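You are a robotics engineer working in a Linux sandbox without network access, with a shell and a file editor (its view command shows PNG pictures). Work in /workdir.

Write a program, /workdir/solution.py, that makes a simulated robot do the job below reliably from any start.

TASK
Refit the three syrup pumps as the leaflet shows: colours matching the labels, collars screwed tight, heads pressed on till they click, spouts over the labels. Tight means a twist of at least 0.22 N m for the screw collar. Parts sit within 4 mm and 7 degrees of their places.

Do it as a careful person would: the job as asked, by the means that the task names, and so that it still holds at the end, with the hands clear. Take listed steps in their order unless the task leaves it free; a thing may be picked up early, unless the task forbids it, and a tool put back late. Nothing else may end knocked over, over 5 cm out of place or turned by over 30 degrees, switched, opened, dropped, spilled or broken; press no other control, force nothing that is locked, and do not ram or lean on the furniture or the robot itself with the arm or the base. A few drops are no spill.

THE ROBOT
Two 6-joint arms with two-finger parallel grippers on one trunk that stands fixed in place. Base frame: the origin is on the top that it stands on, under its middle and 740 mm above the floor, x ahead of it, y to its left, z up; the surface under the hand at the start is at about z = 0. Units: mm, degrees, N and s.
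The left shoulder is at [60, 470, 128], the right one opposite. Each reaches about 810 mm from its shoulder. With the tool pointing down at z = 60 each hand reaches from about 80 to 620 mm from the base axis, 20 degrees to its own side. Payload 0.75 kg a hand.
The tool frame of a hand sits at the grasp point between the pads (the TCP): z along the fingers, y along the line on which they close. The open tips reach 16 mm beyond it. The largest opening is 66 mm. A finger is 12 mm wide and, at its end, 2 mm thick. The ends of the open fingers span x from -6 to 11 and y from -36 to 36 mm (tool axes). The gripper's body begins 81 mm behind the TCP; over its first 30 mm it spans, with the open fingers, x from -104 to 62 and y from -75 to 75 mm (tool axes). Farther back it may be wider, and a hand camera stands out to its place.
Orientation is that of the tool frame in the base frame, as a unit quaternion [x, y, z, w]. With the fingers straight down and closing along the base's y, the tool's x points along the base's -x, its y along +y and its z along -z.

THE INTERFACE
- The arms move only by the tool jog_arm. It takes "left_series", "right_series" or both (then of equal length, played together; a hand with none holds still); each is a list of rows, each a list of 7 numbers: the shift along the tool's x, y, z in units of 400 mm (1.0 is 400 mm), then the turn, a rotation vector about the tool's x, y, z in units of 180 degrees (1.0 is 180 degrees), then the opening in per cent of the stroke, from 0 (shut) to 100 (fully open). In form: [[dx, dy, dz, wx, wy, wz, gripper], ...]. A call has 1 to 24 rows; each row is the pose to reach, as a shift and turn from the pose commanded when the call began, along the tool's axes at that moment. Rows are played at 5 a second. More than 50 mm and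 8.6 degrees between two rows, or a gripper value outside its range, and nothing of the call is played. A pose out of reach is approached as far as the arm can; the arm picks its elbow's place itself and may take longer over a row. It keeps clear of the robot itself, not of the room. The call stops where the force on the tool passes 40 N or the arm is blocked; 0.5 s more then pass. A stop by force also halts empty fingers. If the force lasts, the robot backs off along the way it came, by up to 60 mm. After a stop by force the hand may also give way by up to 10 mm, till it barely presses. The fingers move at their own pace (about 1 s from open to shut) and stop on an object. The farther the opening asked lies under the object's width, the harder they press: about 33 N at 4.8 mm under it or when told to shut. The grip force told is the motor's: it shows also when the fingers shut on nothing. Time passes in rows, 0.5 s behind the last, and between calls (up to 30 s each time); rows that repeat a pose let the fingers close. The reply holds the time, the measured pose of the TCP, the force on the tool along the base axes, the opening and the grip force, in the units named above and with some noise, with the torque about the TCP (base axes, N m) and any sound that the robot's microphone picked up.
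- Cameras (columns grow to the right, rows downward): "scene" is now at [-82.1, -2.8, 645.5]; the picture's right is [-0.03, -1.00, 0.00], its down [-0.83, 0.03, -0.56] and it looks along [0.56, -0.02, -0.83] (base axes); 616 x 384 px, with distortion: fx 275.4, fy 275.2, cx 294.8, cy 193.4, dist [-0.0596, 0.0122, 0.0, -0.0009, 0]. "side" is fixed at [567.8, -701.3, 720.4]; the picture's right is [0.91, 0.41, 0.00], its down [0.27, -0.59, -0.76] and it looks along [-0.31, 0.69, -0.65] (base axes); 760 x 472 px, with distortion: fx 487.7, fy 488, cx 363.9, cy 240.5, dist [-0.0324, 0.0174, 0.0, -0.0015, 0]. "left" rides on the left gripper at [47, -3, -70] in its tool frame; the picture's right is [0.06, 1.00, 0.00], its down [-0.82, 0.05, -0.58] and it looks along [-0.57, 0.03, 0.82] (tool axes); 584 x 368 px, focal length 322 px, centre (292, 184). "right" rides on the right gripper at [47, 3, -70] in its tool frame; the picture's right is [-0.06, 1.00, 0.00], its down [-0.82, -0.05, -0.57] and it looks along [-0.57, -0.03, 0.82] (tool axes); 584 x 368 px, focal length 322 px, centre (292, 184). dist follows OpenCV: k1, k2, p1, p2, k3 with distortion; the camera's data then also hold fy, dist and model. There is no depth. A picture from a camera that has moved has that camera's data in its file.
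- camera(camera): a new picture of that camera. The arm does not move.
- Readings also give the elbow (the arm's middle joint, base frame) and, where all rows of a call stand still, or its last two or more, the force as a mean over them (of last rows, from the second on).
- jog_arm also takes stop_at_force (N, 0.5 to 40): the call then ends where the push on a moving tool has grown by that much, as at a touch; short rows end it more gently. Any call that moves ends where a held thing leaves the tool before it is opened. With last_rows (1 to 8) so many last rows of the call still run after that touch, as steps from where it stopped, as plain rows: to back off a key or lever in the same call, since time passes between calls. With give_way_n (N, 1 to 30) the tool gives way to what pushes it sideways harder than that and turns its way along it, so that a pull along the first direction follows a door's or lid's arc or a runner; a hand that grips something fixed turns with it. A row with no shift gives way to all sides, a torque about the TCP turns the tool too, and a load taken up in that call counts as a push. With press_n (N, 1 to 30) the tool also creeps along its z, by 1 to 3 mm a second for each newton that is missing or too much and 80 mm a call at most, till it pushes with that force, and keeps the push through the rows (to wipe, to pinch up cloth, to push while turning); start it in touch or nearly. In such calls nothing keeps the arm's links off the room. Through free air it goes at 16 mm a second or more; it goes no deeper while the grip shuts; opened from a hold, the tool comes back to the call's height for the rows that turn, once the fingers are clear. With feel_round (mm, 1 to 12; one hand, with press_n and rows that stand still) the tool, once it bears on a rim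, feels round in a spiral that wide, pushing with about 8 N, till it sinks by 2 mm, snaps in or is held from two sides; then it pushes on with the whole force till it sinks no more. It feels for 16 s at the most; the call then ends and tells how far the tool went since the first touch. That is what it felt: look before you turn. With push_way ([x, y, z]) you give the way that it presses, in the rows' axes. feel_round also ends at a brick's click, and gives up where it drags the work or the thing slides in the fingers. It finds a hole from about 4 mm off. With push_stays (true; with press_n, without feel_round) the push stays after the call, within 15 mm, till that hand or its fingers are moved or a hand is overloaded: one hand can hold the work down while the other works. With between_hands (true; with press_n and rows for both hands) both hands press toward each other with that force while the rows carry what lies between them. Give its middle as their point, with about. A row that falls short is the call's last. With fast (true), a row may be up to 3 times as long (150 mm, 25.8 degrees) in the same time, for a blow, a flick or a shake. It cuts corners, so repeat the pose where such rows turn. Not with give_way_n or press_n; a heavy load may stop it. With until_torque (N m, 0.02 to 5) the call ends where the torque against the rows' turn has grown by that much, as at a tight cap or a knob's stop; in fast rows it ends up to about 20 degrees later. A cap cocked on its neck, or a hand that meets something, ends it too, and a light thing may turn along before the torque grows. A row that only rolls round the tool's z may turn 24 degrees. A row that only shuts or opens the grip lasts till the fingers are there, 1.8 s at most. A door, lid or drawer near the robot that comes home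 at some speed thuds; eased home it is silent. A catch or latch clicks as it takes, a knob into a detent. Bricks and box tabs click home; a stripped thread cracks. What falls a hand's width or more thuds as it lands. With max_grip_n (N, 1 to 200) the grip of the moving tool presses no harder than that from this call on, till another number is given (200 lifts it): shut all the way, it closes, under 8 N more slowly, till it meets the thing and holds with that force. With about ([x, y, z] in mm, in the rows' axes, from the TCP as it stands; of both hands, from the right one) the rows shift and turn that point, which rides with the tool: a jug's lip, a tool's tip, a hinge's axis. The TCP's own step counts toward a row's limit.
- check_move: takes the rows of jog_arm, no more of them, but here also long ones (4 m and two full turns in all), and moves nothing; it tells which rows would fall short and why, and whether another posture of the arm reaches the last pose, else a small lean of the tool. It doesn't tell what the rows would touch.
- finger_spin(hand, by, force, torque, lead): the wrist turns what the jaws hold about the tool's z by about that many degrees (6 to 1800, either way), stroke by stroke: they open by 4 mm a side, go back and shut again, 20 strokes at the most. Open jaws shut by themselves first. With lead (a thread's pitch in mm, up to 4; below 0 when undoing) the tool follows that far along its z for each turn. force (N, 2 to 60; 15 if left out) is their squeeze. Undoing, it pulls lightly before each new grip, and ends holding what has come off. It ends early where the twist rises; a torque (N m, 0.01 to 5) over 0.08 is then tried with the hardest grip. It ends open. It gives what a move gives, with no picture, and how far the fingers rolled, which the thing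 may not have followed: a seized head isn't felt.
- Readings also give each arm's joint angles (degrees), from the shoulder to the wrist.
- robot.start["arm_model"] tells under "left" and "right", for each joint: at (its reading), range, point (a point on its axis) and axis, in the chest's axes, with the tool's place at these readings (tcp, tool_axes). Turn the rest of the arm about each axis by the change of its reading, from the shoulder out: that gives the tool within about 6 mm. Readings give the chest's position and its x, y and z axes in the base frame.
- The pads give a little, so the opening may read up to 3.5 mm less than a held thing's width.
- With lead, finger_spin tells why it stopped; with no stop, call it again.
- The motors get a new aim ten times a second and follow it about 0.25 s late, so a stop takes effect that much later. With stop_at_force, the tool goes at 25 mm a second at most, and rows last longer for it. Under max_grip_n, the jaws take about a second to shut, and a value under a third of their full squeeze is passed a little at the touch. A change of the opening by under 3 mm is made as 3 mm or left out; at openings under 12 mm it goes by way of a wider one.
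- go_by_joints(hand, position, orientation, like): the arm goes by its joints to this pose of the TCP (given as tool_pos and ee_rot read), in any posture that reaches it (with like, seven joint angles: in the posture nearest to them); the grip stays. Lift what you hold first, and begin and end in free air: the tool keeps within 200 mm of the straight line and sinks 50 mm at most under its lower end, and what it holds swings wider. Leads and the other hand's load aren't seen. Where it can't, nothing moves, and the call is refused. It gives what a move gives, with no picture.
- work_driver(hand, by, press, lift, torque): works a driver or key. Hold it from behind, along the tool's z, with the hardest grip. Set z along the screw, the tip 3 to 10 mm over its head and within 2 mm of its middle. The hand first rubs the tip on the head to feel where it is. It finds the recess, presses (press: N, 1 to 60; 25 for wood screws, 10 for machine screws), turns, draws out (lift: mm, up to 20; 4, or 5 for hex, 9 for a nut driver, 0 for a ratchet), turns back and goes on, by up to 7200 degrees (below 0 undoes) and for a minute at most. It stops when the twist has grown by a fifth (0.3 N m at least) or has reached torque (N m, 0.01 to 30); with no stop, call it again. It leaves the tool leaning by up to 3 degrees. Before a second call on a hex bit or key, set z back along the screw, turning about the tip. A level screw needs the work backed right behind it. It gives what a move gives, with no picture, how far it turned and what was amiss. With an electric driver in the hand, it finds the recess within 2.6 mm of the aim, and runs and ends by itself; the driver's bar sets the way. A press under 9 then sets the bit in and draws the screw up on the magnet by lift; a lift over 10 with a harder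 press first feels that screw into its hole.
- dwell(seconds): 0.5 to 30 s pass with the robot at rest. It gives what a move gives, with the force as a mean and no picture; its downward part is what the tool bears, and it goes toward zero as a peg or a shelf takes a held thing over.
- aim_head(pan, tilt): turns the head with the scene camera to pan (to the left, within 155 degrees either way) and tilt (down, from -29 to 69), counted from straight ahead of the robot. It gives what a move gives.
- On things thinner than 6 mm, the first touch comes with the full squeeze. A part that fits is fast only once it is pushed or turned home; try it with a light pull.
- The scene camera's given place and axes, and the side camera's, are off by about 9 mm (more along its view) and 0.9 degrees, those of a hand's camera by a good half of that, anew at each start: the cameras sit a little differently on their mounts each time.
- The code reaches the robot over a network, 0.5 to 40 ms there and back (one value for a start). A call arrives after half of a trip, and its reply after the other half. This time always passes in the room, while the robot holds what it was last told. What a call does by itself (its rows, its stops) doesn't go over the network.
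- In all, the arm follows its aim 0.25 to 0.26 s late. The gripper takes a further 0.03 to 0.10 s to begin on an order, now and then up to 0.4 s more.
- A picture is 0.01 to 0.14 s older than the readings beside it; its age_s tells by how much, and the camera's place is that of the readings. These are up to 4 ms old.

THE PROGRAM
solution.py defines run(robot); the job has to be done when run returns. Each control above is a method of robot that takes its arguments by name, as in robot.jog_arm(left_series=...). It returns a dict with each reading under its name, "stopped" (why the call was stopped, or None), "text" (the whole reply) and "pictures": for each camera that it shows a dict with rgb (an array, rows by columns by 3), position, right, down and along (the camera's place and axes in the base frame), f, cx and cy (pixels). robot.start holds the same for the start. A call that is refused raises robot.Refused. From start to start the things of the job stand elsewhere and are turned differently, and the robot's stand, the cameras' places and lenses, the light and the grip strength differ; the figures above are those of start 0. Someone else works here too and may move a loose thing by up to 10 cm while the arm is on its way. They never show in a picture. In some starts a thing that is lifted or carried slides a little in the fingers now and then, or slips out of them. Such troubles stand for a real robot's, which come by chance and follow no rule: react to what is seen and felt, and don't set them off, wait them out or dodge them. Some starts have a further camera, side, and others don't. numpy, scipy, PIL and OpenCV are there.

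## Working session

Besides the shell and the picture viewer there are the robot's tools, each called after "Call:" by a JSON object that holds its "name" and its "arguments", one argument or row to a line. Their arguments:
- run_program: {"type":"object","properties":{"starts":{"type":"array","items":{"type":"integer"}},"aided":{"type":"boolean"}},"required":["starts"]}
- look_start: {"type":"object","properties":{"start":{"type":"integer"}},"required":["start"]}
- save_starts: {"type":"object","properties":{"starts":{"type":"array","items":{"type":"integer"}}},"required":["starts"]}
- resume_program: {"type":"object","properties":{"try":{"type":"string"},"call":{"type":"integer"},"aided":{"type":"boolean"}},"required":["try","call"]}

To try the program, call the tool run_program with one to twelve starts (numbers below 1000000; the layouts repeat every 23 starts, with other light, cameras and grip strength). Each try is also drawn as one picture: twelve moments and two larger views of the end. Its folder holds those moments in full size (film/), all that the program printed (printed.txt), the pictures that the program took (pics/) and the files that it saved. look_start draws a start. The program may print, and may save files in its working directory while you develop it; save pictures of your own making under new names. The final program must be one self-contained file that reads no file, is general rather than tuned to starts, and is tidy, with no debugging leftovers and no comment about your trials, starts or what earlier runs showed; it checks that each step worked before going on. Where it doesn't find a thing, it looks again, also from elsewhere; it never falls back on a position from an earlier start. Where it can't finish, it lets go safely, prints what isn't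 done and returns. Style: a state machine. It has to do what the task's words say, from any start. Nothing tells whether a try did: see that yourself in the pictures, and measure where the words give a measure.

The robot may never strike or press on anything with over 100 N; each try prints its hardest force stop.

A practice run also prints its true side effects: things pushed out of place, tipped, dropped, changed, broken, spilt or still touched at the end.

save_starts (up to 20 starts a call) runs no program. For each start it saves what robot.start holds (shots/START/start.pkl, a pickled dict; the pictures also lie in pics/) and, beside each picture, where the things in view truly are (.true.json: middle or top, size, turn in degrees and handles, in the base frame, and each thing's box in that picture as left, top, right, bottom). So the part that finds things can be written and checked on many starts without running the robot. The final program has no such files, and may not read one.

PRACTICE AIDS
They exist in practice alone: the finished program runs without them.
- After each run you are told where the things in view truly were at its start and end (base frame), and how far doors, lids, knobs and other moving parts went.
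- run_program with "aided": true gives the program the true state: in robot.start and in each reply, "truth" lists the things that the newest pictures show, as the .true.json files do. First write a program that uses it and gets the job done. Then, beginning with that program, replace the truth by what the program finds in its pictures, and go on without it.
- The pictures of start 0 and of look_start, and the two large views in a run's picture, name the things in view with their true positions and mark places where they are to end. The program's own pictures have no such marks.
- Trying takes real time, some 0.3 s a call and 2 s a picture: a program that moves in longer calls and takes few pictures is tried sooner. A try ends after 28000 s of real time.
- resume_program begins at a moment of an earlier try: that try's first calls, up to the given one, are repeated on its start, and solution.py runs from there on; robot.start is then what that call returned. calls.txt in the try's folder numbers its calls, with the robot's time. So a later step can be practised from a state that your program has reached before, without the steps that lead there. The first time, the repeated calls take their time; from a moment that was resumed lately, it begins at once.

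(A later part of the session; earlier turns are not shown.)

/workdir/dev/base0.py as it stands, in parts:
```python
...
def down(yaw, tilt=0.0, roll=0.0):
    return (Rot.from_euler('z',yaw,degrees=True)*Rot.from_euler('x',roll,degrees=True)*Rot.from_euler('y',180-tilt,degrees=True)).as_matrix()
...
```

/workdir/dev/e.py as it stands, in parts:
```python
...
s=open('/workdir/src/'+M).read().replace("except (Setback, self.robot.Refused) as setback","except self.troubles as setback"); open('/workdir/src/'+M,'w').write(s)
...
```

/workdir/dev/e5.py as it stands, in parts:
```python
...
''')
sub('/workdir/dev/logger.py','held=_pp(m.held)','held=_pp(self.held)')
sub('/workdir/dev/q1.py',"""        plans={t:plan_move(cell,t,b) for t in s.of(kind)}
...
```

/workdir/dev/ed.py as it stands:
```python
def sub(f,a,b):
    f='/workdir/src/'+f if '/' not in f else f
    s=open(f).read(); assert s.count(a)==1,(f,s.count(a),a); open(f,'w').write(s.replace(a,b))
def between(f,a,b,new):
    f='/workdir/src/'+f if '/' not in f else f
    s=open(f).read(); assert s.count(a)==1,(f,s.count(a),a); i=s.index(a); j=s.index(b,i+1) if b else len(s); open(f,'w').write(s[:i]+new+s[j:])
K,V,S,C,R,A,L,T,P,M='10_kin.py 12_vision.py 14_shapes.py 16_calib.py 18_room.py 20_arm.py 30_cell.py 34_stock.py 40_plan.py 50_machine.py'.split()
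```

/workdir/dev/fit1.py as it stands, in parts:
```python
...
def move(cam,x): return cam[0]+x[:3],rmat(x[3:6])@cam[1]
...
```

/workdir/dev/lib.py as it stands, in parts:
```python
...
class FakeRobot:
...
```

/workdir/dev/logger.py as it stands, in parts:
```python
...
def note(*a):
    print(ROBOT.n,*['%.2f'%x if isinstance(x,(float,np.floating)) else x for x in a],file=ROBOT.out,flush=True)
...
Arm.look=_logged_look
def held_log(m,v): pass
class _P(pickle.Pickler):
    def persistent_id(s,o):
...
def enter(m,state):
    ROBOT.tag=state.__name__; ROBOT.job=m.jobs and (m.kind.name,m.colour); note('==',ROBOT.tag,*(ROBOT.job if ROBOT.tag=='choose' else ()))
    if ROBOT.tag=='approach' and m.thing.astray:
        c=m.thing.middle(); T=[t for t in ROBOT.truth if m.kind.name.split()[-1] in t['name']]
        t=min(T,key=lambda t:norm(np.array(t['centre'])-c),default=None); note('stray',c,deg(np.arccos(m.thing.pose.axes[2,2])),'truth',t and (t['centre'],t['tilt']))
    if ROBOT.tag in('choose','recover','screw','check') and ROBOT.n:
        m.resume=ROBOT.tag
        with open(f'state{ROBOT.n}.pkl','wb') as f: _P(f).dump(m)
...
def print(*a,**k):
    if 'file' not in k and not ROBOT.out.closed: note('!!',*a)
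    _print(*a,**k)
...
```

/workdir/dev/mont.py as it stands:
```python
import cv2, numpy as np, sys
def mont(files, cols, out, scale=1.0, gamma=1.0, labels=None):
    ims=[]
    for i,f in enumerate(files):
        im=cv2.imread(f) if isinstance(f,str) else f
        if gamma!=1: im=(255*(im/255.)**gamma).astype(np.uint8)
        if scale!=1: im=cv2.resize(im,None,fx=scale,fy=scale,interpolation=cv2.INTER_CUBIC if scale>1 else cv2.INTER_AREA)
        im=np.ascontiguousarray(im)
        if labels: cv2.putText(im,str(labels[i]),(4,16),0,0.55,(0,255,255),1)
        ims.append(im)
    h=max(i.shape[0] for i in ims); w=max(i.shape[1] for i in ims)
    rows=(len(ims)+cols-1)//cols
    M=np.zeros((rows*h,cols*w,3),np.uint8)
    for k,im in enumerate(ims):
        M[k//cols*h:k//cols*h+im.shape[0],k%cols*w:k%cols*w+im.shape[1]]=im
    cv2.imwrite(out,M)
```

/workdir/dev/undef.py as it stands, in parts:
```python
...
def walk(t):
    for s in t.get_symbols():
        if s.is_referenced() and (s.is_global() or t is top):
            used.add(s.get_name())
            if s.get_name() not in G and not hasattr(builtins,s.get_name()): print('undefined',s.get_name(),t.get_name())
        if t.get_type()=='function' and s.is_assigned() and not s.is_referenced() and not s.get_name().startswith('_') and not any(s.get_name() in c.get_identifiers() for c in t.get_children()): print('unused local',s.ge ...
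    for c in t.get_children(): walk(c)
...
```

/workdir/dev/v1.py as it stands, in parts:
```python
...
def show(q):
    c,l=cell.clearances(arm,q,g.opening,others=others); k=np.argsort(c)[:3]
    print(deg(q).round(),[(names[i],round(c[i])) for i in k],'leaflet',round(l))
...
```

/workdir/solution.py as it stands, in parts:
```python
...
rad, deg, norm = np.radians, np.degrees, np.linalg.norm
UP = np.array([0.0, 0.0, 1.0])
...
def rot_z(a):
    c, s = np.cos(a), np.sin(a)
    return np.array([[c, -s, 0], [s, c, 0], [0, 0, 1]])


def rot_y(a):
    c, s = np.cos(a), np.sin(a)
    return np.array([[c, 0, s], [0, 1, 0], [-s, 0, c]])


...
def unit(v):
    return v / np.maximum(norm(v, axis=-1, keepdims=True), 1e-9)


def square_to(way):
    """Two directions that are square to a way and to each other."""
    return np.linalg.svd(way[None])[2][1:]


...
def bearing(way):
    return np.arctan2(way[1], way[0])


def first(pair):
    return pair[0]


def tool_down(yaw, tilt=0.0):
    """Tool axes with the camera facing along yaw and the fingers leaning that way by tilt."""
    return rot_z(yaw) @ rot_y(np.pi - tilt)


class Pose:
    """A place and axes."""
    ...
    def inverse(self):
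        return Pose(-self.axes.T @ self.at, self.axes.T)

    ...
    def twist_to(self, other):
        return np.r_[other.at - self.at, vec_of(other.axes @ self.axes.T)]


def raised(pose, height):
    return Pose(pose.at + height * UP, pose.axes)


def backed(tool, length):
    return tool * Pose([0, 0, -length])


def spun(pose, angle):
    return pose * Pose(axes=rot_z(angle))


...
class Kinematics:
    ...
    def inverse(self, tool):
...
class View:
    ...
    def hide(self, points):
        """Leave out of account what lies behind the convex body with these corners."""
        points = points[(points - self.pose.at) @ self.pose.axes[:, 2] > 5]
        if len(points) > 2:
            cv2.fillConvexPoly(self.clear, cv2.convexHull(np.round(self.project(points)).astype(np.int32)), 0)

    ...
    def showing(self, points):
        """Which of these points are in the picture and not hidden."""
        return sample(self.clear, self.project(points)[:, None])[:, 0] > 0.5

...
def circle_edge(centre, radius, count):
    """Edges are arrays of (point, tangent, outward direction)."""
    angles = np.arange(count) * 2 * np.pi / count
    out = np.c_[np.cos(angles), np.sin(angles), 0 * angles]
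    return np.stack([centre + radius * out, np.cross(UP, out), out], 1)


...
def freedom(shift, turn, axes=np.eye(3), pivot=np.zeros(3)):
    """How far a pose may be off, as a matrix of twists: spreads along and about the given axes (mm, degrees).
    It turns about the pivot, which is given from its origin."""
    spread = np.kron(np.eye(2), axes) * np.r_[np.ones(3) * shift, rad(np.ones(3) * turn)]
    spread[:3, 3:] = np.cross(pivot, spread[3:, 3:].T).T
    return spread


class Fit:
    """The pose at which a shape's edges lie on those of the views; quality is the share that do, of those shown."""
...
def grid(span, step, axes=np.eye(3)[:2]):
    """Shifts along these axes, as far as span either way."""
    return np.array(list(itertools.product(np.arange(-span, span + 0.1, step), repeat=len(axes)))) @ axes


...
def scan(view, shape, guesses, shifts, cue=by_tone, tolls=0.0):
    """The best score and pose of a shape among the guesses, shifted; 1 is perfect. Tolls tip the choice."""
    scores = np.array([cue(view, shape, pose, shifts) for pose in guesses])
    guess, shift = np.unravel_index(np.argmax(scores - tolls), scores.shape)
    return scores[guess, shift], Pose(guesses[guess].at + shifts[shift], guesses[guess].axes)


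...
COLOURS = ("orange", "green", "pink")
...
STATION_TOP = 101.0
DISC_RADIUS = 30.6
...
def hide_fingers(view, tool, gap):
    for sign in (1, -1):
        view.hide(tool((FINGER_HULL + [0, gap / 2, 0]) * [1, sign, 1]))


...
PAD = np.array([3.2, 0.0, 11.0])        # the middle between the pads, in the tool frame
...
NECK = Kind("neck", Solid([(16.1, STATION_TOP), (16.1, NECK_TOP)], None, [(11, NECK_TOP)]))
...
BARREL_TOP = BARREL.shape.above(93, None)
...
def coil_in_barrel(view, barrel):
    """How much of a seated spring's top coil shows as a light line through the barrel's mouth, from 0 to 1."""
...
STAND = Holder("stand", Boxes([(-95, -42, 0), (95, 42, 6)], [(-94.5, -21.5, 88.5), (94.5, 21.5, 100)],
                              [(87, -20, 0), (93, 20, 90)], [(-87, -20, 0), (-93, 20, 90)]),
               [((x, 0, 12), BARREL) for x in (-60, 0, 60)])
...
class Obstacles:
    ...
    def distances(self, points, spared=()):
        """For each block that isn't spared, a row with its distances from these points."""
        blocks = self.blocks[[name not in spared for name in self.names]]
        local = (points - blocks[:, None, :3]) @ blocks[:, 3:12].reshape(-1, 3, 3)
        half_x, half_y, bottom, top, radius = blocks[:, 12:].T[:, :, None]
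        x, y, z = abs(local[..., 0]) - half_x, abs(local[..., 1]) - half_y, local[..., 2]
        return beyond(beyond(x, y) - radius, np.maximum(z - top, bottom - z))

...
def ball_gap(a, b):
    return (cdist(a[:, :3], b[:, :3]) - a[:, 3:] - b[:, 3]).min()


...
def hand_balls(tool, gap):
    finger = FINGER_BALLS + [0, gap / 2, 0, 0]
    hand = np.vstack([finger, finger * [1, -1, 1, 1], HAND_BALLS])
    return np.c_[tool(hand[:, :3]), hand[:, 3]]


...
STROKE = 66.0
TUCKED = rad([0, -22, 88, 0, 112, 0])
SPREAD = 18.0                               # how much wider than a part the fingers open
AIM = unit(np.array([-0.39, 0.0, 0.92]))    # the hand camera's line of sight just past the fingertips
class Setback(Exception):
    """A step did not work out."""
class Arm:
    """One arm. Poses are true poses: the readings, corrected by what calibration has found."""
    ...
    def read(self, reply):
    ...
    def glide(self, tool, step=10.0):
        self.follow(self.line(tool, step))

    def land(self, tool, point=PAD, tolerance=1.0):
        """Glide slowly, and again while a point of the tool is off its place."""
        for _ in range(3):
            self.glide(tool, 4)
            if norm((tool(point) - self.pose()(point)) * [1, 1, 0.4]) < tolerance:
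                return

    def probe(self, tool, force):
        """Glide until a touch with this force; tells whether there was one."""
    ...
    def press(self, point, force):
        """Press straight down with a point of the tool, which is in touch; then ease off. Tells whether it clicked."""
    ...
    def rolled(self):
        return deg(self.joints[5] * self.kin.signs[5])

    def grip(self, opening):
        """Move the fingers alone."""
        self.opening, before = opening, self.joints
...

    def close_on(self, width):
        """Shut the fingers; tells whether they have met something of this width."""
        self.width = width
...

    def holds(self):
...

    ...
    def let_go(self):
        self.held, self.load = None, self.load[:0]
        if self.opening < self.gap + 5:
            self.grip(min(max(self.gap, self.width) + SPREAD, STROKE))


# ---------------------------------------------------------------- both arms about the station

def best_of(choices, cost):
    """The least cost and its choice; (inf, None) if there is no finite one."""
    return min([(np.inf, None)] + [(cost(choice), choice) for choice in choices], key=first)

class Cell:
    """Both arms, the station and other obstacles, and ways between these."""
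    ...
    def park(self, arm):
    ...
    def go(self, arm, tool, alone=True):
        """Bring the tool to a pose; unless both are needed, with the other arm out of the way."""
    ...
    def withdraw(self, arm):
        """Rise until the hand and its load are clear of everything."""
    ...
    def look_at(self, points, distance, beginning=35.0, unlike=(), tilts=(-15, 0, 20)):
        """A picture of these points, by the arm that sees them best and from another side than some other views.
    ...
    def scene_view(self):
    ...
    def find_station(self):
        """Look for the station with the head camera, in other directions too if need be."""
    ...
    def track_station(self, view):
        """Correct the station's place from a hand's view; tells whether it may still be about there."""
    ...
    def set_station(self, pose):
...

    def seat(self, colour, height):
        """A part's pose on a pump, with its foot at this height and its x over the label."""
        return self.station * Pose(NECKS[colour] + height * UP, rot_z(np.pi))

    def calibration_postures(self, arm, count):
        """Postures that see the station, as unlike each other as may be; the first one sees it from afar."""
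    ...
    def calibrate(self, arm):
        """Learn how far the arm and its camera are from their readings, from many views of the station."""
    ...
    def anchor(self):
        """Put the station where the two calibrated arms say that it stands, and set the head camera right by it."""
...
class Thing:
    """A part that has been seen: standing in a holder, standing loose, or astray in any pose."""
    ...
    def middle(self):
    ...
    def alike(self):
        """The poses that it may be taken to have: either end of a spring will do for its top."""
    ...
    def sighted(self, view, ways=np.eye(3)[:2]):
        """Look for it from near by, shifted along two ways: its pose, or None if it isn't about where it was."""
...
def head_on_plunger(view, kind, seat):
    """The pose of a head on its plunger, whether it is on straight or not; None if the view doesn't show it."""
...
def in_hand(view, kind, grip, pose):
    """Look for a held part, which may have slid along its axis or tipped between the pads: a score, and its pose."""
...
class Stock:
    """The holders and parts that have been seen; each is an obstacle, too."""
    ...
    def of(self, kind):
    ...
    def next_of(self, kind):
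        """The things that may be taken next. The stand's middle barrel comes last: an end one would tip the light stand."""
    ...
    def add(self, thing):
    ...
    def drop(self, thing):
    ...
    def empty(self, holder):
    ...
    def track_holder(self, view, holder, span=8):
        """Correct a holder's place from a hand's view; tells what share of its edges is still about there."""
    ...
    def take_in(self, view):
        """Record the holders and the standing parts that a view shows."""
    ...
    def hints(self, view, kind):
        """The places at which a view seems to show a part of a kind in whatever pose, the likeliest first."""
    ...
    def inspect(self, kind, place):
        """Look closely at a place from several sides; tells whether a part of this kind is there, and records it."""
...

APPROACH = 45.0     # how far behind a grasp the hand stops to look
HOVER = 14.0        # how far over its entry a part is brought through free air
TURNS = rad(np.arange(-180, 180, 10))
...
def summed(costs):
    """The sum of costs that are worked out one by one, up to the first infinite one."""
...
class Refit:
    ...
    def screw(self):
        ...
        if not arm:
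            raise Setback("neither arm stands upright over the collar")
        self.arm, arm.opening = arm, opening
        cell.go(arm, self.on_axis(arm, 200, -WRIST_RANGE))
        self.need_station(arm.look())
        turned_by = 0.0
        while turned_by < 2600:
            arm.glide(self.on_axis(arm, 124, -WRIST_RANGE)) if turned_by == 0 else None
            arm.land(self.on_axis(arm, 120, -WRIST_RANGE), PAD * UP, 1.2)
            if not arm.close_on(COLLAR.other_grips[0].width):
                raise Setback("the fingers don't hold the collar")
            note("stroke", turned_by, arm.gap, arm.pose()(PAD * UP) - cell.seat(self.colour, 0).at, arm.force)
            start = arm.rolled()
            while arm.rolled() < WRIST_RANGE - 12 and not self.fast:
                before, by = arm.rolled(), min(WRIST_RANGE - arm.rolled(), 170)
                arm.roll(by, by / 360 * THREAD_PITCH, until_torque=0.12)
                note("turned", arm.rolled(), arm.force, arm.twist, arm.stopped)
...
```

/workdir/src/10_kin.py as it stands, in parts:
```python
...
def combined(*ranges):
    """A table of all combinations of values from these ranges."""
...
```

```bash
cd /workdir && grep -n '"robot"' src/*.py; cat > src/40_plan.py <<'E'


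# ---------------------------------------------------------------- choosing a grasp

APPROACH = 45.0     # how far behind a grasp the hand stops to look
HOVER = 14.0        # how far over its entry a part is brought through free air
TURNS = rad(np.arange(-180, 180, 10))
SPOUT_TURNS = [turn for turn in TURNS if abs(np.sin(turn)) < 0.66]      # these leave the spout between the fingers
MEETINGS = [Pose([x, 0, z], rot_y(rad(lean)))       # where the hands can meet before the robot
            for x, z in ((240, 320), (200, 400), (280, 400), (190, 470)) for lean in (-45, -20, 0)]


class Berth:
    """Where a part is let go, how far above that it first meets something, and the obstacles that it may touch."""

    def __init__(self, pose, lead_in, spared=(), astray=False):
        self.pose, self.lead_in, self.spared, self.astray = pose, lead_in, spared, astray


class Grasp:
    """An arm, one of a part's grips, the fingers' opening before it, and the tool's pose in the part's frame."""

    def __init__(self, arm, grip, turn, pitch, spread=SPREAD):
        self.arm, self.grip, self.opening = arm, grip, grip.width + spread
        axes = grip.frame.axes @ tool_down(turn, pitch)
        self.tool = Pose(grip.frame.at - axes @ PAD, axes)


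def cheapest(priced, extra, patience=60):
    """Of (cost, choice) pairs, the one that is best with an extra cost; patience limits the feasible ones tried."""
    best = (np.inf, None)
    for cost, choice in sorted(priced, key=first):
        if cost >= best[0] or not patience:
            break
        cost += extra(choice)
        patience -= cost < np.inf
        best = min(best, (cost, choice), key=first)
    return best


def pick_cost(cell, grasp, thing):
    """How awkward it is to close in on a thing, and to lift it."""
    tool = thing.pose * grasp.tool
    spared = (thing,) if grasp.grip is thing.kind.grip else ()
    stages = ((tool, spared), (backed(tool, 15), spared), (backed(tool, APPROACH), (thing,)),
              (raised(tool, thing.lift), (thing,)))
    return summed(cell.unease(grasp.arm, pose, grasp.opening, allowed, -1.0 * thing.astray) for pose, allowed in stages)


def place_cost(cell, grasp, berth, tool):
    """How awkward it is to lower the tool to a pose at a berth, and to leave it."""
    return summed(cell.unease(grasp.arm, pose, grasp.opening, berth.spared)
                  for pose in (raised(tool, berth.lead_in + HOVER + 5), tool, backed(tool, APPROACH)))


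def placings(cell, kind, berth):
    """The grasps in which a part can be put into a berth, as (cost, grasp). A round part may go in at any spin."""
    priced = []
    for arm, pitch in itertools.product(cell.arms, rad(np.arange(0, 45, 5))):
        grasps = [Grasp(arm, kind.grip, turn, pitch) for turn in (SPOUT_TURNS if kind.shape.spout else TURNS)]
        costs = np.array([place_cost(cell, grasp, berth, berth.pose * grasp.tool) for grasp in grasps])
        costs = (costs if kind.shape.spout else np.full_like(costs, costs.min())) + (pitch / rad(18)) ** 2
        priced += [(cost, grasp) for cost, grasp in zip(costs, grasps) if cost < np.inf]
    return priced


def pickups(cell, thing, grips):
    """The grasps in which a thing that is astray can be picked up, as (cost, grasp)."""
    if not thing.astray:
        return []
    grasps = [Grasp(arm, grip, turn, pitch, 10.0) for arm in cell.arms for grip in grips
              for turn in TURNS for pitch in rad(np.arange(-180, 180, 15))]
    from_above = [grasp for grasp in grasps if (thing.pose * grasp.tool).axes[2, 2] < -0.62]
    return [(pick_cost(cell, grasp, thing), grasp) for grasp in from_above]


def easiest_move(cell, thing, final):
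    """Of the final grasps, the easiest one in which a thing can be picked up, too: its cost, and the grasp."""
    return cheapest(final, lambda grasp: pick_cost(cell, grasp, thing), 120)


def free_spots(cell, around, spared=()):
    """Places on the table with room for a part and the fingers round it, the handiest first."""
    places = combined(range(80, 420, 30), range(-420, 421, 30), [20.0])
    room = np.minimum(cell.obstacles.distances(places, ("table", *spared)).min(0),
                      cell.leaflet.distances(places)[0] + 18)
    remote = abs(places[:, 1] - around[1] / 2) + 0.3 * abs(places[:, 0] - 200) + 3 * np.maximum(0, 75 - room)
    return (places * [1, 1, 0])[[k for k in np.argsort(remote) if room[k] > 50]]


def open_spot(cell, grasp, thing):
    """The easiest berth on the table for a thing, as it lies now and in this grasp: the cost, and the berth."""
    lying = Pose(axes=thing.pose.axes)
    lying.at = -lying(thing.shape.middle) * [1, 1, 0] - lying(thing.shape.skin)[:, 2].min() * UP
    spots = [Berth(Pose(place, rot_z(turn)) * lying, 0, (thing,), astray=True)
             for place in free_spots(cell, thing.pose.at, (thing,))[:18:3] for turn in TURNS[::3]]
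    return best_of(spots, lambda spot: place_cost(cell, grasp, spot, spot.pose * grasp.tool))


def hands_gap(giving, taking):
    """The least distance between the hands while one closes in on a part and the other then leaves it."""
    return min(ball_gap(hand_balls(holding.tool, holding.grip.width),
                        hand_balls(backed(moving.tool, back), moving.opening))
               for holding, moving in ((giving, taking), (taking, giving)) for back in (0, 15, 35))


def easiest_meeting(cell, giving, final):
    """How a held part gets into one of the other hand's final grasps: the cost, that grasp, and the part's pose."""
    def crowding(taking):
        gap = hands_gap(giving, taking)
        angle = np.arccos(np.clip(giving.tool.axes[:, 2] @ taking.tool.axes[:, 2], -1, 1))
        return max(0, 12 - gap) ** 2 / 10 + ((angle - rad(95)) / rad(25)) ** 2 if gap > 2 else np.inf

    def poses(taking):
        """The part at each meeting place, with both tools leaning alike toward each other."""
        ways = giving.tool.axes[:, 2], taking.tool.axes[:, 2]
        across, up = unit(ways[1] - ways[0]) * np.sign(giving.arm.kin.shoulder[1]), -unit(ways[0] + ways[1])
        axes = np.array([np.cross(across, up), across, up])
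        return [meeting * Pose(-axes @ taking.grip.frame.at, axes) for meeting in MEETINGS]

    def unease(choice):
        taking, pose = choice
        return summed(cell.unease(grasp.arm, backed(pose * grasp.tool, back), grasp.opening, least=12) / 2
                      for back in (0, APPROACH) for grasp in (giving, taking))

    priced = [(cost + crowding(taking), taking) for cost, taking in final if taking.arm is not giving.arm]
    cost, choice = cheapest([(cost, (taking, pose)) for cost, taking in sorted(priced, key=first)[:8]
                             if cost < np.inf for pose in poses(taking)], unease)
    return cost, *(choice or (None, None))


# Each way to a berth gives its cost, the first grasp, and the spot on which the thing is set down between, if any.

def direct_way(cell, thing, berth, final):
    """In one move."""
    return *easiest_move(cell, thing, final), None


def relay_way(cell, thing, berth, final):
    """In two moves, by a free spot on which the thing stands in between."""
    ways = [(np.inf, None, None)]
    if thing.pose.axes[2, 2] > 0.9 and thing.kind is not BARREL:
        for place in free_spots(cell, (berth.pose.at + thing.pose.at) / 2, (thing,))[:12:2]:
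            spot = Berth(Pose(place, berth.pose.axes), 0, (thing,))
            onward, _ = easiest_move(cell, Thing(thing.kind, spot.pose), final)
            if onward < min(ways, key=first)[0]:
                cost, grasp = easiest_move(cell, thing, placings(cell, thing.kind, spot))
                ways.append((cost + onward + 8, grasp, spot))
    return min(ways, key=first)


def handover_way(cell, thing, berth, final):
    """Through both hands, beginning with one of the thing's other grips."""
    cost, grasp = cheapest(pickups(cell, thing, thing.kind.other_grips),
                           lambda grasp: easiest_meeting(cell, grasp, final)[0], 12)
    return cost + 12, grasp, None


def clearing_way(cell, thing, berth, final):
    """By laying the thing down in the open, from where there is little room round it."""
    ways = [(np.inf, None, None)]
    for cost, grasp in sorted(pickups(cell, thing, [thing.kind.grip, *thing.kind.other_grips]), key=first)[:5]:
        onward, spot = open_spot(cell, grasp, thing)
        ways.append((cost + onward + 40, grasp, spot))
    return min(ways, key=first)


def plan(cell, things, berth):
    """Which thing to bring to a berth and how: the cost, the grasp, a spot to set it down on first, and the thing."""
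    final = placings(cell, things[0].kind, berth)
    plans = [(np.inf, None, None, things[0], things[0].pose)]
    for good_enough, way in ((0, direct_way), (18, relay_way), (30, handover_way), (50, clearing_way)):
        if min(plans, key=first)[0] <= good_enough:
            break
        for thing in things:
            for pose in thing.alike():
                thing.pose = pose
                plans.append((*way(cell, thing, berth, final), thing, pose))
    cost, grasp, spot, thing, pose = min(plans, key=first)
    thing.pose = pose
    return cost, grasp, spot, thing
E
cat > src/50_machine.py <<'E'


# ---------------------------------------------------------------- the job

JOBS = [(kind[colour] if isinstance(kind, dict) else kind, colour)
        for kind in (BARREL, SPRING, PLUNGERS, COLLAR, HEADS) for colour in COLOURS]
SETBACKS = 10           # as many are put up with for one part
NUDGES = 1.6 * np.array([(0, 0), (0, 0), (-1, 0), (1, 0), (0, 1), (0, -1), (-2, 0), (2, 0)])
TIGHT = 0.36            # N m as read: the twist that is asked for, the wrist's friction, and a margin
THREAD_PITCH = 3.0
WRIST_RANGE = 163.0     # degrees either way, for a stroke on a collar
MOST_SCREWING = 2600.0  # degrees, after which a collar that still turns is looked at again


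class Refit:
    """The state machine. Each state does and checks one thing, and returns the next state."""

    def __init__(self, robot):
        self.troubles = (Setback, robot.Refused, ValueError, cv2.error)
        self.cell = Cell(robot)
        self.stock = Stock(self.cell)
        self.jobs = list(JOBS)
        self.ready = False              # whether the arms are calibrated
        self.arm = self.cell.arms[0]    # the one at work
        self.thing = None               # the part that is to be picked up
        self.grasp = None               # how it is held, or will be
        self.taking = None              # the grasp in which the other hand takes it over
        self.spot = None                # where it is set down on its way
        self.spin = None                # how far it is spun in its berth
        self.seen = None                # its pose on the pump
        self.begin_job()

    def begin_job(self):
        self.setbacks = 0
        self.refusals = 0               # signs that the grasp doesn't suit; at two, the part is set down
        self.misses = 0                 # times that the part hasn't gone in
        self.spout_turns = 0
        self.aside = np.zeros(3)        # how far what the part goes into stands off the pump's axis
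        self.on_pump = False            # whether the part has been let go there
        self.fast = False               # whether it has been screwed tight, or has clicked
        self.stock.mirages = []
        for arm in self.cell.arms:
            arm.shunned = []

    def run(self, state):
        while state:
            try:
                enter(self, state)
                state = state()
            except self.troubles as setback:
                print(f"{state.__name__}: {setback}")
                self.setbacks += 1
                state = self.recover if self.setbacks < SETBACKS else self.give_up

    @property
    def kind(self):
        return self.jobs[0][0]

    @property
    def colour(self):
        return self.jobs[0][1]

    @property
    def guide(self):
        """What the job's part goes into or onto."""
        return {BARREL: NECK, HEADS[self.colour]: PLUNGERS[self.colour]}.get(self.kind, BARREL)

    def seat(self, height):
        return self.cell.seat(self.colour, height)

    def berth(self):
        kind = self.kind
        return Berth(Pose(self.aside) * self.seat(kind.release), kind.entry - kind.release, (self.colour,))

    # The states

    def prepare(self):
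        """Find the station, and calibrate both arms on it."""
        self.cell.find_station()
        for arm in self.cell.arms:
            self.arm = arm
            self.cell.calibrate(arm)
        self.cell.anchor()
        self.ready = True
        return self.choose

    def choose(self):
        """Pick a part and a grasp for the next job."""
        if not self.jobs:
            return self.finish
        if not self.stock.of(self.kind):
            return self.search
        cost, self.grasp, self.spot, self.thing = plan(self.cell, self.stock.next_of(self.kind), self.berth())
        if cost == np.inf:
            self.stock.drop(self.thing)
            raise Setback(f"no grasp for the {self.kind.name}")
        self.arm = self.grasp.arm
        note("plan", self.kind.name, self.colour, self.thing.pose.at, cost, self.arm.side, self.grasp.grip.frame.at, self.grasp.tool.axes[:, 2], self.spot and self.spot.pose.at)
        return self.approach

    def search(self):
        """Look until a part of the job's kind is found, whether it stands or has fallen."""
        stock, kind = self.stock, self.kind
        around = stock.fallen.get(kind, self.thing.pose.at if self.thing else self.cell.station.at)
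        for view in stock.views(kind, around):
            stock.take_in(view)
            if stock.of(kind) or view.arm and any(stock.inspect(kind, place) for place in stock.hints(view, kind)[:2]):
                return self.choose
        self.setbacks += SETBACKS // 2
        raise Setback(f"no {kind.name} is to be seen")

    def approach(self):
        """Go near the part, see where exactly it is, and bring the open fingers round it."""
        arm, thing, stock = self.arm, self.thing, self.stock
        arm.opening = self.grasp.opening
        self.cell.go(arm, backed(thing.pose * self.grasp.tool, APPROACH))
        view = arm.look()
        if thing.holder and stock.track_holder(view, thing.holder) < 0.25:
            stock.empty(thing.holder)
            raise Setback(f"the {thing.holder.name} isn't where it was")
        pose = thing.sighted(view)
        if not pose:
            stock.drop(thing)
            stock.mirages.append(thing.middle())
            raise Setback(f"the {self.kind.name} isn't where it was")
        turn, thing.pose = norm(thing.pose.twist_to(pose)[3:]), pose
        stock.add(thing)
        if turn > rad(25) or pick_cost(self.cell, self.grasp, thing) == np.inf:
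            raise Setback(f"the {self.kind.name} needs another grasp")
        self.close_in(self.grasp, thing, view)
        return self.pick

    def pick(self):
        """Grip the part and lift it clear."""
        arm, thing = self.arm, self.thing
        self.stock.drop(thing)
        self.take_hold(self.grasp, thing)
        tool = self.ease_out() if thing.holder is STAND and self.setbacks < 4 else arm.pose()
        arm.glide(raised(tool, thing.lift), 8)
        self.need_hold()
        return self.onward()

    def present(self):
        """Hold the part out to the other hand."""
        arm = self.arm
        _, self.taking, pose = easiest_meeting(self.cell, self.grasp, placings(self.cell, self.kind, self.berth()))
        if not pose:
            self.refusals += 2
            raise Setback(f"the {self.kind.name} can't be handed over in this grasp")
        note("meeting", pose.at, self.taking.tool.axes[:, 2], hands_gap(self.grasp, self.taking))
        self.cell.go(arm, pose * self.grasp.tool)
        self.need_hold()
        self.see_held(arm.look())
        if hands_gap(self.grasp, self.taking) < 1:
            raise Setback(f"the {self.kind.name} has slid in the fingers")
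        return self.take_over

    def take_over(self):
        """Grip the part with the other hand, and let go with the first."""
        giver, taker = self.arm, self.taking.arm
        thing = Thing(self.kind, giver.pose() * giver.held, astray=True)
        taker.opening = self.taking.opening
        self.cell.go(taker, backed(thing.pose * self.taking.tool, APPROACH), alone=False)
        view = self.look(taker)
        thing.pose = thing.sighted(view, view.pose.axes.T[:2]) or thing.pose
        try:
            self.close_in(self.taking, thing, view)
            self.take_hold(self.taking, thing)
            self.arm, self.grasp = taker, self.taking
        finally:
            self.cell.other(self.arm).leave(6)
        return self.carry

    def set_down(self):
        """Put the part down on the table, to be picked up afresh."""
        arm, spot = self.arm, self.spot
        pose = spun(spot.pose, self.easiest_spin(spot))
        self.cell.go(arm, raised(pose * self.grasp.tool, 35))
        self.need_hold()
        self.see_held(arm.look())
        arm.land(raised(pose * self.grasp.tool, 25))
        arm.probe(raised(pose * self.grasp.tool, -2), 10)
        arm.leave()
        if spot.astray:
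            self.stock.fallen[self.kind] = pose.at
            self.stock.inspect(self.kind, pose(self.kind.shape.middle) * [1, 1, 0])
        else:
            self.stock.add(Thing(self.kind, pose))
        return self.choose

    def carry(self):
        """Bring the part beside its pump, and see from there how it is held and how the station stands."""
        arm = self.arm
        self.spin = self.easiest_spin(self.berth())
        self.cell.go(arm, self.lookout())
        self.need_hold()
        view = arm.look()
        if not self.see_held(view) and self.misses:
            self.refusals += 2
            raise Setback(f"the {self.kind.name} doesn't show as it should in the fingers")
        self.need_station(view)
        self.see_guide(view)
        return self.insert

    def insert(self):
        """Lower the part into its berth; where it catches, lift it, to look again and try a little aside."""
        arm, lead_in, tool = self.arm, self.berth().lead_in, self.letting_go()
        tool.at += unit(tool.axes[:, :2].T * [1, 1, 0]).T @ NUDGES[self.misses % len(NUDGES)]
        self.cell.go(arm, raised(tool, lead_in + HOVER))
        arm.land(raised(tool, lead_in + HOVER / 2), arm.held.at)
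        self.need_hold()
        note("mouth", (arm.pose() * arm.held).at - self.berth().pose.at - lead_in * UP, self.aside)
        home = self.press_on(tool) if self.kind.shape.spout else self.lower(tool, lead_in)
        if home:
            return self.release
        self.misses += 1
        arm.glide(raised(tool, lead_in + HOVER), 6)
        if self.misses % len(NUDGES):
            return self.carry
        self.refusals += 1
        raise Setback(f"the {self.kind.name} doesn't go in")

    def release(self):
        """Let go of the part on its pump, and back away."""
        self.on_pump = True
        self.arm.leave()
        return self.check

    def check(self):
        """Look at the pump: is the part on it, and how does it sit?"""
        kind, self.seen = self.kind, self.find_on_pump()
        seat = self.seat(kind.seat)
        if not self.seen:
            self.stock.fallen.setdefault(kind, seat.at)
            self.on_pump = self.fast = False
            raise Setback(f"the {kind.name} isn't on the {self.colour} pump")
        off = seat.twist_to(self.seen)
        note("sits", off * [1, 1, 1, 57.3, 57.3, 57.3])
        if kind is COLLAR:
            if not self.fast:
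                return self.screw
            if off[2] > 5.5:
                self.fast = False
                raise Setback("the collar is tight, but doesn't seem to be down")
        if kind.shape.spout:
            if not self.fast or norm(off[:3]) > 3.5 or self.seen.axes[2, 2] < np.cos(rad(7)):
                return self.press_top
            if abs(off[5]) > rad(4):
                return self.turn_spout
        self.cell.add_part(kind, self.colour)
        self.jobs.pop(0)
        self.begin_job()
        return self.choose

    def screw(self):
        """Run the collar down, stroke by stroke, and tighten it."""
        cell, opening = self.cell, 58.0
        _, arm = best_of(cell.arms, lambda arm: summed(
            cell.unease(arm, self.on_axis(arm, height, roll), opening, (self.colour,))
            for height in (120, 200) for roll in range(-150, 151, 60)))
        if not arm:
            raise Setback("neither arm stands upright over the collar")
        self.arm, arm.opening = arm, opening
        cell.go(arm, self.on_axis(arm, 200, -WRIST_RANGE))
        self.need_station(arm.look())
        arm.glide(self.on_axis(arm, 124, -WRIST_RANGE))
        turned_by = 0.0
        while turned_by < MOST_SCREWING:
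            arm.land(self.on_axis(arm, 120, -WRIST_RANGE), tolerance=1.2, point=PAD * UP)
            if not arm.close_on(COLLAR.other_grips[0].width):
                raise Setback("the fingers don't hold the collar")
            note("stroke", turned_by, arm.gap, arm.pose()(PAD * UP) - self.seat(0).at, arm.force)
            turned_by += max(self.stroke(), 100)
            if self.fast:
                arm.grip(opening)
                arm.glide(raised(arm.pose(), 80))
                return self.check
            arm.grip(52)
            arm.roll(-WRIST_RANGE - arm.rolled(), step=23)
        raise Setback("the collar doesn't get tight")

    def press_top(self):
        """Press the head on with the shut fingertips."""
        def unease(choice):
            arm, tool = choice
            return summed(self.cell.unease(arm, raised(tool, height), 0, (self.colour,)) for height in (0, APPROACH))

        tip, top = PAD + 5 * UP, self.seen(self.kind.shape.height * UP)
        tools = [Pose(top - tool_down(yaw) @ tip, tool_down(yaw)) for yaw in TURNS]
        _, choice = best_of(itertools.product(self.cell.arms, tools), unease)
        if not choice:
            raise Setback("neither arm stands upright over the head")
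        arm, tool = choice
        self.arm, arm.opening = arm, 0.0
        self.cell.go(arm, raised(tool, 25))
        arm.land(raised(tool, 6), tip)
        arm.probe(raised(tool, -5), 6)
        clicked = any(arm.press(tip, force) for force in (18, 25, 32))
        self.fast |= clicked
        arm.opening = self.kind.grip.width + SPREAD
        arm.glide(raised(tool, 30))
        if not clicked:
            raise Setback("the head doesn't click")
        return self.check

    def turn_spout(self):
        """Grip the head on its pump, and turn its spout toward the label."""
        seat = self.seat(self.kind.seat)
        off = bearing(seat.axes.T @ self.seen.axes[:, 0])
        thing = Thing(self.kind, Pose(self.seen.at, seat.axes @ rot_z(off)))
        berth = Berth(spun(thing.pose, -np.clip(off, -rad(45), rad(45))), 0, (self.colour,))
        _, grasp = easiest_move(self.cell, thing, placings(self.cell, self.kind, berth))
        self.spout_turns += 1
        if not grasp or self.spout_turns > SETBACKS:
            raise Setback("the spout can't be turned over the label")
        self.arm = arm = grasp.arm
        arm.opening = grasp.opening
        self.cell.go(arm, backed(thing.pose * grasp.tool, APPROACH))
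        arm.land(thing.pose * grasp.tool)
        if not arm.close_on(grasp.grip.width):
            raise Setback("the fingers don't hold the head")
        arm.glide(berth.pose * thing.pose.inverse() * arm.pose(), 2)
        arm.leave()
        return self.check

    def recover(self):
        """Get clear, and go on from what is true now."""
        arm = self.arm
        arm.grip(arm.opening)
        if arm.held and arm.holds():
            self.cell.withdraw(arm)
            if self.refusals >= 2:
                self.spot, self.refusals = self.way_out(), 0
            return self.onward()
        if arm.held:
            self.stock.fallen[self.kind] = arm.pose().at
            self.on_pump = norm((arm.pose().at - self.seat(0).at)[:2]) < 60
        arm.let_go()
        self.cell.withdraw(arm)
        if self.on_pump:
            return self.check
        return self.choose if self.ready else self.prepare

    def give_up(self):
        """Set down what is in the hand, and stop."""
        arm = self.arm
        try:
            if arm.held and arm.holds():
                self.cell.withdraw(arm)
                self.spot = self.way_out()
                self.set_down()
        except self.troubles as setback:
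            print(f"give_up: {setback}")
        return self.finish

    def finish(self):
        """Take both hands away, and tell how far the job has got."""
        for arm in (self.arm, self.cell.other(self.arm)):
            try:
                arm.let_go()
                self.cell.withdraw(arm)
                self.cell.park(arm)
            except self.troubles as setback:
                print(f"finish: {setback}")
        if self.jobs:
            print("Not done: " + ", ".join(f"{kind.name} ({colour} pump)" for kind, colour in self.jobs))
        else:
            print("All three pumps are refitted.")
        return None

    # Picking up and holding

    def look(self, arm):
        """A hand's view, past the other hand's fingers."""
        view, other = arm.look(), self.cell.other(arm)
        hide_fingers(view, other.pose(), other.gap)
        return view

    def close_in(self, grasp, thing, view):
        """Look at a part once more from nearer by, and bring the open fingers round it."""
        arm = grasp.arm
        arm.glide(backed(thing.pose * grasp.tool, 15))
        nearer = self.look(arm)
        fit = thing.fit([nearer], thing.pose)
        note("second", fit.quality, thing.pose.twist_to(fit.pose) * [1, 1, 1, 57.3, 57.3, 57.3])
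        if fit.quality < 0.7 * thing.least_fit:
            raise Setback(f"the {self.kind.name} doesn't show from nearer by")
        thing.pose = thing.fit([view, nearer], fit.pose, (3, 2)).pose
        arm.land(backed(thing.pose * grasp.tool, 6 * thing.astray), tolerance=1.6)
        if thing.astray:
            arm.probe(thing.pose * grasp.tool, 8)

    def take_hold(self, grasp, thing):
        """Shut the fingers on a part, which centres it between them."""
        arm = grasp.arm
        if not arm.close_on(grasp.grip.width):
            raise Setback(f"the fingers haven't caught the {self.kind.name}")
        note("gripped", arm.gap, arm.force)
        self.refusals = self.misses = 0
        held = arm.pose().inverse() * thing.pose
        self.hold(grasp, Pose([0, -held(grasp.grip.frame.at)[1], 0]) * held)

    def ease_out(self):
        """Draw a barrel half out of the stand, bearing outward so that it doesn't jam, and see that the stand stays
        down. Returns the tool pose from which it has risen."""
        arm, gripped = self.arm, self.arm.pose()
        outward = (self.thing.pose.at - self.stock.holders[STAND].at) * [1, 1, 0] / 20
        tool = Pose(outward) * gripped
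        for height in (6, 45):
            arm.glide(raised(tool, height), 6)
        view = arm.look()
        view.hide(view.tool(arm.load))
        if self.stock.track_holder(view, STAND, 6) < 0.32:
            arm.probe(gripped, 10)
            arm.let_go()
            self.stock.add(self.thing)
            raise Setback("the stand seems to come up with the barrel")
        return tool

    def hold(self, grasp, pose):
        grasp.arm.hold(self.kind, pose)
        grasp.tool = pose.inverse()

    def need_hold(self):
        if not self.arm.holds():
            raise Setback(f"the {self.kind.name} isn't between the fingers")

    def see_held(self, view):
        """Correct the held part's pose, should it have slid in the fingers, and hide it; tells whether it showed."""
        arm = self.arm
        score, pose = in_hand(view, self.kind, self.grasp.grip, view.tool * arm.held)
        note("held", score, *held_change(view.tool, arm.held, pose))
        if score > 0.3:
            self.hold(self.grasp, view.tool.inverse() * pose)
        view.hide(view.tool(arm.load))
        return score > 0.3

    def onward(self):
        """The state that goes on with a held part."""
        if self.spot:
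            return self.set_down
        return self.carry if self.grasp.grip is self.kind.grip else self.present

    def way_out(self):
        """A spot on which the held part can be set down."""
        _, spot = open_spot(self.cell, self.grasp, Thing(self.kind, self.arm.pose() * self.arm.held, astray=True))
        if not spot:
            raise Setback(f"there is no room to set the {self.kind.name} down")
        return spot

    # Putting in

    def easiest_spin(self, berth):
        """How far to spin the held part in a berth for the arm to reach there most easily."""
        _, spin = best_of([0.0] if self.kind.shape.spout or berth.astray else TURNS, lambda spin: place_cost(
            self.cell, self.grasp, berth, spun(berth.pose, spin) * self.grasp.tool))
        if spin is None:
            self.refusals += 2
            raise Setback(f"the {self.kind.name} can't be brought to its place in this grasp")
        return spin

    def letting_go(self):
        """The tool pose at which the held part is in its berth."""
        return spun(self.berth().pose, self.spin) * self.grasp.tool

    def lookout(self):
        """A tool pose beside the berth, from which the camera sees the pump's disc and top past the held part."""
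        def priced(shift, tilt):
            tool = Pose(hover.at + shift, hover.axes @ rot_y(rad(tilt)))
            hidden = sum(1 - outlook.showing(tool.inverse()(rim)).mean() for rim in rims)
            unease = self.cell.unease(arm, tool, arm.gap, least=12, loaded=True)
            return 10 * hidden + norm(shift) / 50 + tilt / 15 + 0.3 * unease, tool

        arm, outlook, guide = self.arm, self.arm.outlook(), self.guide
        hover = raised(self.letting_go(), self.berth().lead_in + HOVER + 5)
        rims = [self.seat(height)(circle_edge(0 * UP, radius + 4, 24)[:, 0]) for height, radius in (
            (STATION_TOP, DISC_RADIUS), (guide.seat + guide.shape.height, guide.shape.radii[-1]))]
        side = unit(hover.axes[:, 1] * [1, 1, 0])
        shifts = combined(range(-90, 91, 30), (-60, -40, 40, 60), (0, 25, 50)) @ [np.cross(side, UP), side, UP]
        return min([(np.inf, hover)] + [priced(shift, tilt) for shift in shifts for tilt in (0, 15, 30)], key=first)[1]

    def need_station(self, view):
        if not self.cell.track_station(view):
            self.cell.find_station()
            raise Setback("the station isn't where it was")

    def see_guide(self, view):
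        """Find how far aside of its place the guide stands."""
        guide, seat = self.guide, self.seat(self.guide.seat)
        shifts = grid(3, 0.5, square_to(seat(guide.shape.height * UP) - view.pose.at))
        score, pose = scan(view, guide.seated, [seat], shifts, by_grain, 0.015 * norm(shifts, axis=1) ** 2)
        fit = Fit([view], guide.seated, pose, freedom((1, 1, 0.5), 0), (3, 2, 2))
        note("guide", score, fit.count, fit.quality, fit.pose.at - seat.at)
        if score > 0.4 and fit.count > 35:
            self.aside = (fit.pose.at - seat.at) * [1, 1, 0]

    def lower(self, tool, lead_in):
        """Feel the way past the entry, and then on to the berth; tells whether the part got there."""
        arm, snug = self.arm, self.kind is not COLLAR
        stages = [(-2, np.clip(0.6 * lead_in, 8, 16))]      # a height over the berth, and by how much it may be missed
        if snug and lead_in > 10:
            stages.insert(0, (lead_in - 7, 4.2))
        for height, slack in stages:
            arm.probe(raised(tool, height), 10)
            self.need_hold()
            off = (arm.pose() * arm.held).at - self.berth().pose.at
            note("in", height, off, arm.force, arm.stopped and "STOP")
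            if off[2] > height + slack or snug and norm(off[:2]) > 4.5:
                return False
        return True

    def press_on(self, tool):
        """Set the head on its plunger and press, as long as it stays there; tells whether it clicked."""
        arm = self.arm
        arm.probe(raised(tool, -4), 10)
        for force in (15, 20):
            self.need_hold()
            off = (arm.pose() * arm.held).at - (tool * arm.held).at
            note("in", off, arm.force, arm.stopped and "STOP")
            if norm(off[:2]) > 2.7 or off[2] < -12:
                break
            self.fast = arm.press(PAD, force)
            note("pressed", force, self.fast, (arm.pose() * arm.held).at - self.berth().pose.at, arm.gap)
            if self.fast:
                arm.press(PAD, 10)
                break
        return self.fast

    # Checking

    def find_on_pump(self):
        """The pose of the job's part on its pump, as seen from here or from elsewhere; None if it doesn't show."""
        kind, arm, views = self.kind, self.arm, []
        top = self.seat(kind.seat)(kind.shape.skin[-8:])
        pose = self.on_the_pump(arm.look()) if arm.outlook().showing(arm.pose().inverse()(top)).mean() > 0.7 else None
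        for distance in (130, 160, 130):
            if pose:
                break
            view = self.cell.look_at(top, distance, 35, views, (-10, -5) if kind is SPRING else (0, 20))
            if view:
                self.arm, pose = view.arm, self.on_the_pump(view)
                views.append(view)
        return pose

    def on_the_pump(self, view):
        """The pose of the job's part on its pump, or None if this view doesn't show it there."""
        self.cell.track_station(view)
        kind, seat = self.kind, self.seat(self.kind.seat)
        if kind.shape.spout:
            return head_on_plunger(view, kind, seat)
        shifts = combined((-1, 0, 1), (-1, 0, 1), np.arange(-3, 20, 0.7))
        mouth, barrel = scan(view, BARREL_TOP, [self.seat(BARREL.seat)], shifts[shifts[:, 2] < 6], by_grain)
        slant = deg(np.arccos(unit(view.pose.at - barrel(BARREL.shape.height * UP))[2]))
        note("mouth seen", mouth, slant)
        if kind is BARREL:
            return barrel if slant > 15 and mouth > 0.5 else None
        if kind is SPRING:
            note("coils", coil_in_barrel(view, barrel))
            return seat if slant < 27 and coil_in_barrel(view, barrel) > 0.48 else None
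        score, pose = scan(view, kind.seated, [seat], shifts, by_grain)
        note("on pump", score)
        return pose if score > (max(mouth, 0.25) if kind is COLLAR else 0.42) else None

    # Screwing

    def on_axis(self, arm, height, roll):
        """The tool upright on the pump's axis, with its pads at a height and its wrist rolled by some degrees."""
        tool = Pose(self.seat(height + PAD[2]).at, tool_down(0))
        q = arm.kin.inverse(arm.calibration.base.inverse() * tool)
        return tool if q is None else spun(tool, rad(roll) - (q - arm.calibration.offsets)[5] * arm.kin.signs[5])

    def stroke(self):
        """Turn the gripped collar until it is tight or the wrist's range ends; tells by how many degrees."""
        arm = self.arm
        start = arm.rolled()
        while arm.rolled() < WRIST_RANGE - 12 and not self.fast:
            before, by = arm.rolled(), min(WRIST_RANGE - arm.rolled(), 170)
            arm.roll(by, by / 360 * THREAD_PITCH, until_torque=0.12)
            note("turned", arm.rolled(), arm.force, arm.twist, arm.stopped)
            self.fast = bool(arm.stopped) and self.tighten()
            if arm.rolled() < before + 3:
                break
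        return arm.rolled() - start

    def tighten(self):
        """Creep on from a rise of the twist; tells whether it has come to be tight."""
        arm, firm = self.arm, 0
        for step in range(16):
            if arm.rolled() > WRIST_RANGE + 6:
                break
            arm.roll(0.2 if firm else 0.8 if arm.twist > 0.2 else 1.5)
            note("creep", arm.rolled(), arm.twist)
            firm = firm + 1 if arm.twist > TIGHT else 0
            if firm == 2:
                return True
            if step >= 4 and arm.twist < 0.12:
                break
        return False


def run(robot):
    refit = Refit(robot)
    refit.run(refit.prepare)
E
cd dev && cat > e36.py <<'E'
from ed import *
sub(A,'''            self.grip(min(max(self.gap, self.width) + SPREAD, STROKE))
''','''            self.grip(min(max(self.gap, self.width) + SPREAD, STROKE))

    def leave(self, step=10.0):
        """Let go, and back away along the fingers."""
        self.let_go()
        self.glide(backed(self.pose(), APPROACH), step)
''')
sub(A,'''SPREAD = 18.0 ''','''APPROACH = 45.0                             # how far behind a grasp the hand stops to look
SPREAD = 18.0 ''')
sub(P,'''APPROACH = 45.0     # how far behind a grasp the hand stops to look
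''','')
sub(L,'''    def seat(self, colour, height):''','''    def add_part(self, kind, colour):
        self.fitted[colour].append(kind)
        self.set_station(self.station)

    def seat(self, colour, height):''')
sub('/workdir/dev/logger.py','''def held_log(m,v): pass
''','''def held_change(tool,held,pose):
    t=(tool*held).twist_to(pose); return t[:3]@tool.axes,deg(t[3:]@tool.axes)
_read=Arm.read
def _read2(s,reply): _read(s,reply); s.force=np.array(reply[s.side+'_wrist_force'])
Arm.read=_read2
''')
E
python3 e36.py; cd ..; cat > build.sh <<'E'
#!/bin/bash
# ./build.sh dev/logger.py -> dev build;  ./build.sh -> final build without the dev hooks
cd /workdir
if [ $# = 0 ]; then cat src/*.py | grep -vE '^ *(note|enter)\(.*\)$' > solution.py; else cat src/*.py "$@" > solution.py; fi
python3 -m py_compile solution.py && rm -rf __pycache__
E
./build.sh && python3 dev/undef.py; grep -n "note\|enter" solution.py; awk 'length>120 {print FNR": "length": "$0}' solution.py; wc solution.py
```

```text
unused local pose __init__
unused local wire by_coils
unused local at resting
unused local bend press
unused local tucked travel
unused local lines likeness
unused local pivot in_hand
unused local arm placings
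unused local crowding easiest_meeting
unused local poses easiest_meeting
unused local axes poses
unused local top press_top
unused local priced lookout
unused globals {'ROBOT', 'run'}
attrs never read set()
self attrs never set set()
  2435  14129 117184 solution.py
```

```bash
cd /workdir/dev && cat > e37.py <<'E'
from ed import *
sub(M,'''                arm.glide(raised(arm.pose(), 80))
''','''                arm.glide(raised(arm.pose(), 80) * Pose([30, 0, 0]))    # the camera then sees it at a slant
''')
sub(M,"arm.land(self.on_axis(arm, 120, -WRIST_RANGE), tolerance=1.2, point=PAD * UP)","arm.land(self.on_axis(arm, 120, -WRIST_RANGE), PAD * UP, 1.2)")
E
python3 e37.py; cat > unused.py <<'E'
import ast
tree=ast.parse(open('/workdir/solution.py').read())
for f in ast.walk(tree):
    if isinstance(f,ast.FunctionDef):
        st={n.id for n in ast.walk(f) if isinstance(n,ast.Name) and isinstance(n.ctx,ast.Store)}|{a.arg for a in f.args.args}|{n.name for n in ast.walk(f) if isinstance(n,ast.FunctionDef) and n is not f}
        ld={n.id for n in ast.walk(f) if isinstance(n,ast.Name) and isinstance(n.ctx,ast.Load)}
        u=st-ld-{'_','self'}
        if u: print(f.name,u)
E
cd ..; ./build.sh; python3 dev/unused.py; ./build.sh dev/logger.py; cd dev; cat > w2.py <<'E'
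from lib import *
def held_change(*a): return ()
import lib; lib.note=lambda *a:None
for k in (0,20,22):
    r=FakeRobot(k); r.camera=lambda camera:r.start
    m=Refit(r)
    m.cell.park=lambda a:None
    m.cell.find_station(); print(m.cell.station.at)
    v=m.cell.scene_view(); m.stock.take_in(v); print([(t.kind.name,t.pose.at.round()) for t in m.stock.things], list(m.stock.holders))
    print(len(m.cell.calibration_postures(m.cell.arms[0],14)))
    m.jobs=JOBS[9:]; print(m.choose().__name__, m.arm.side)
    m.spin=m.easiest_spin(m.berth()); m.arm.hold(m.kind,m.grasp.tool.inverse()); m.arm.gap=28; print(m.lookout().at)
E
python3 w2.py
```

```text
by_coils {'shape'}
station_shape {'eye'}
direct_way {'berth'}
handover_way {'berth'}
clearing_way {'berth', 'final'}
[223.53   6.51   0.  ]
[('collar', array([ 178., -300.,   -0.])), ('collar', array([ 208., -179.,   -0.])), ('collar', array([ 190., -421.,   -0.])), ('orange head', array([ 394., -277.,   -0.])), ('green head', array([ 360., -116.,   -0.])), ('pink head', array([ 294., -317.,    0.]))] [<lib.Holder object at 0x7f3cb2103230>, <lib.Holder object at 0x7f3cb218afd0>]
14
approach right
[248.64 -10.06 265.82]
[186.    48.36   0.  ]
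[('collar', array([  79., -202.,   -0.])), ('collar', array([ 146., -210.,   -0.])), ('collar', array([ 170., -361.,   -0.])), ('orange head', array([ 346., -315.,   -0.])), ('green head', array([ 326., -192.,   -0.])), ('pink head', array([ 162., -135.,    0.]))] [<lib.Holder object at 0x7f3cb2103230>, <lib.Holder object at 0x7f3cb218afd0>]
14
approach left
[260.69 219.48 240.63]
[155.76  -4.77   0.  ]
[('collar', array([272., 401.,  -0.])), ('collar', array([281., 175.,   0.])), ('collar', array([197., 268.,  -0.])), ('orange head', array([-33., 278.,  -0.])), ('green head', array([ 50., 189.,   0.])), ('pink head', array([ 93., 265.,   0.]))] [<lib.Holder object at 0x7f3cb2103230>, <lib.Holder object at 0x7f3cb218afd0>]
14
approach left
[198.84   6.29 265.82]
```

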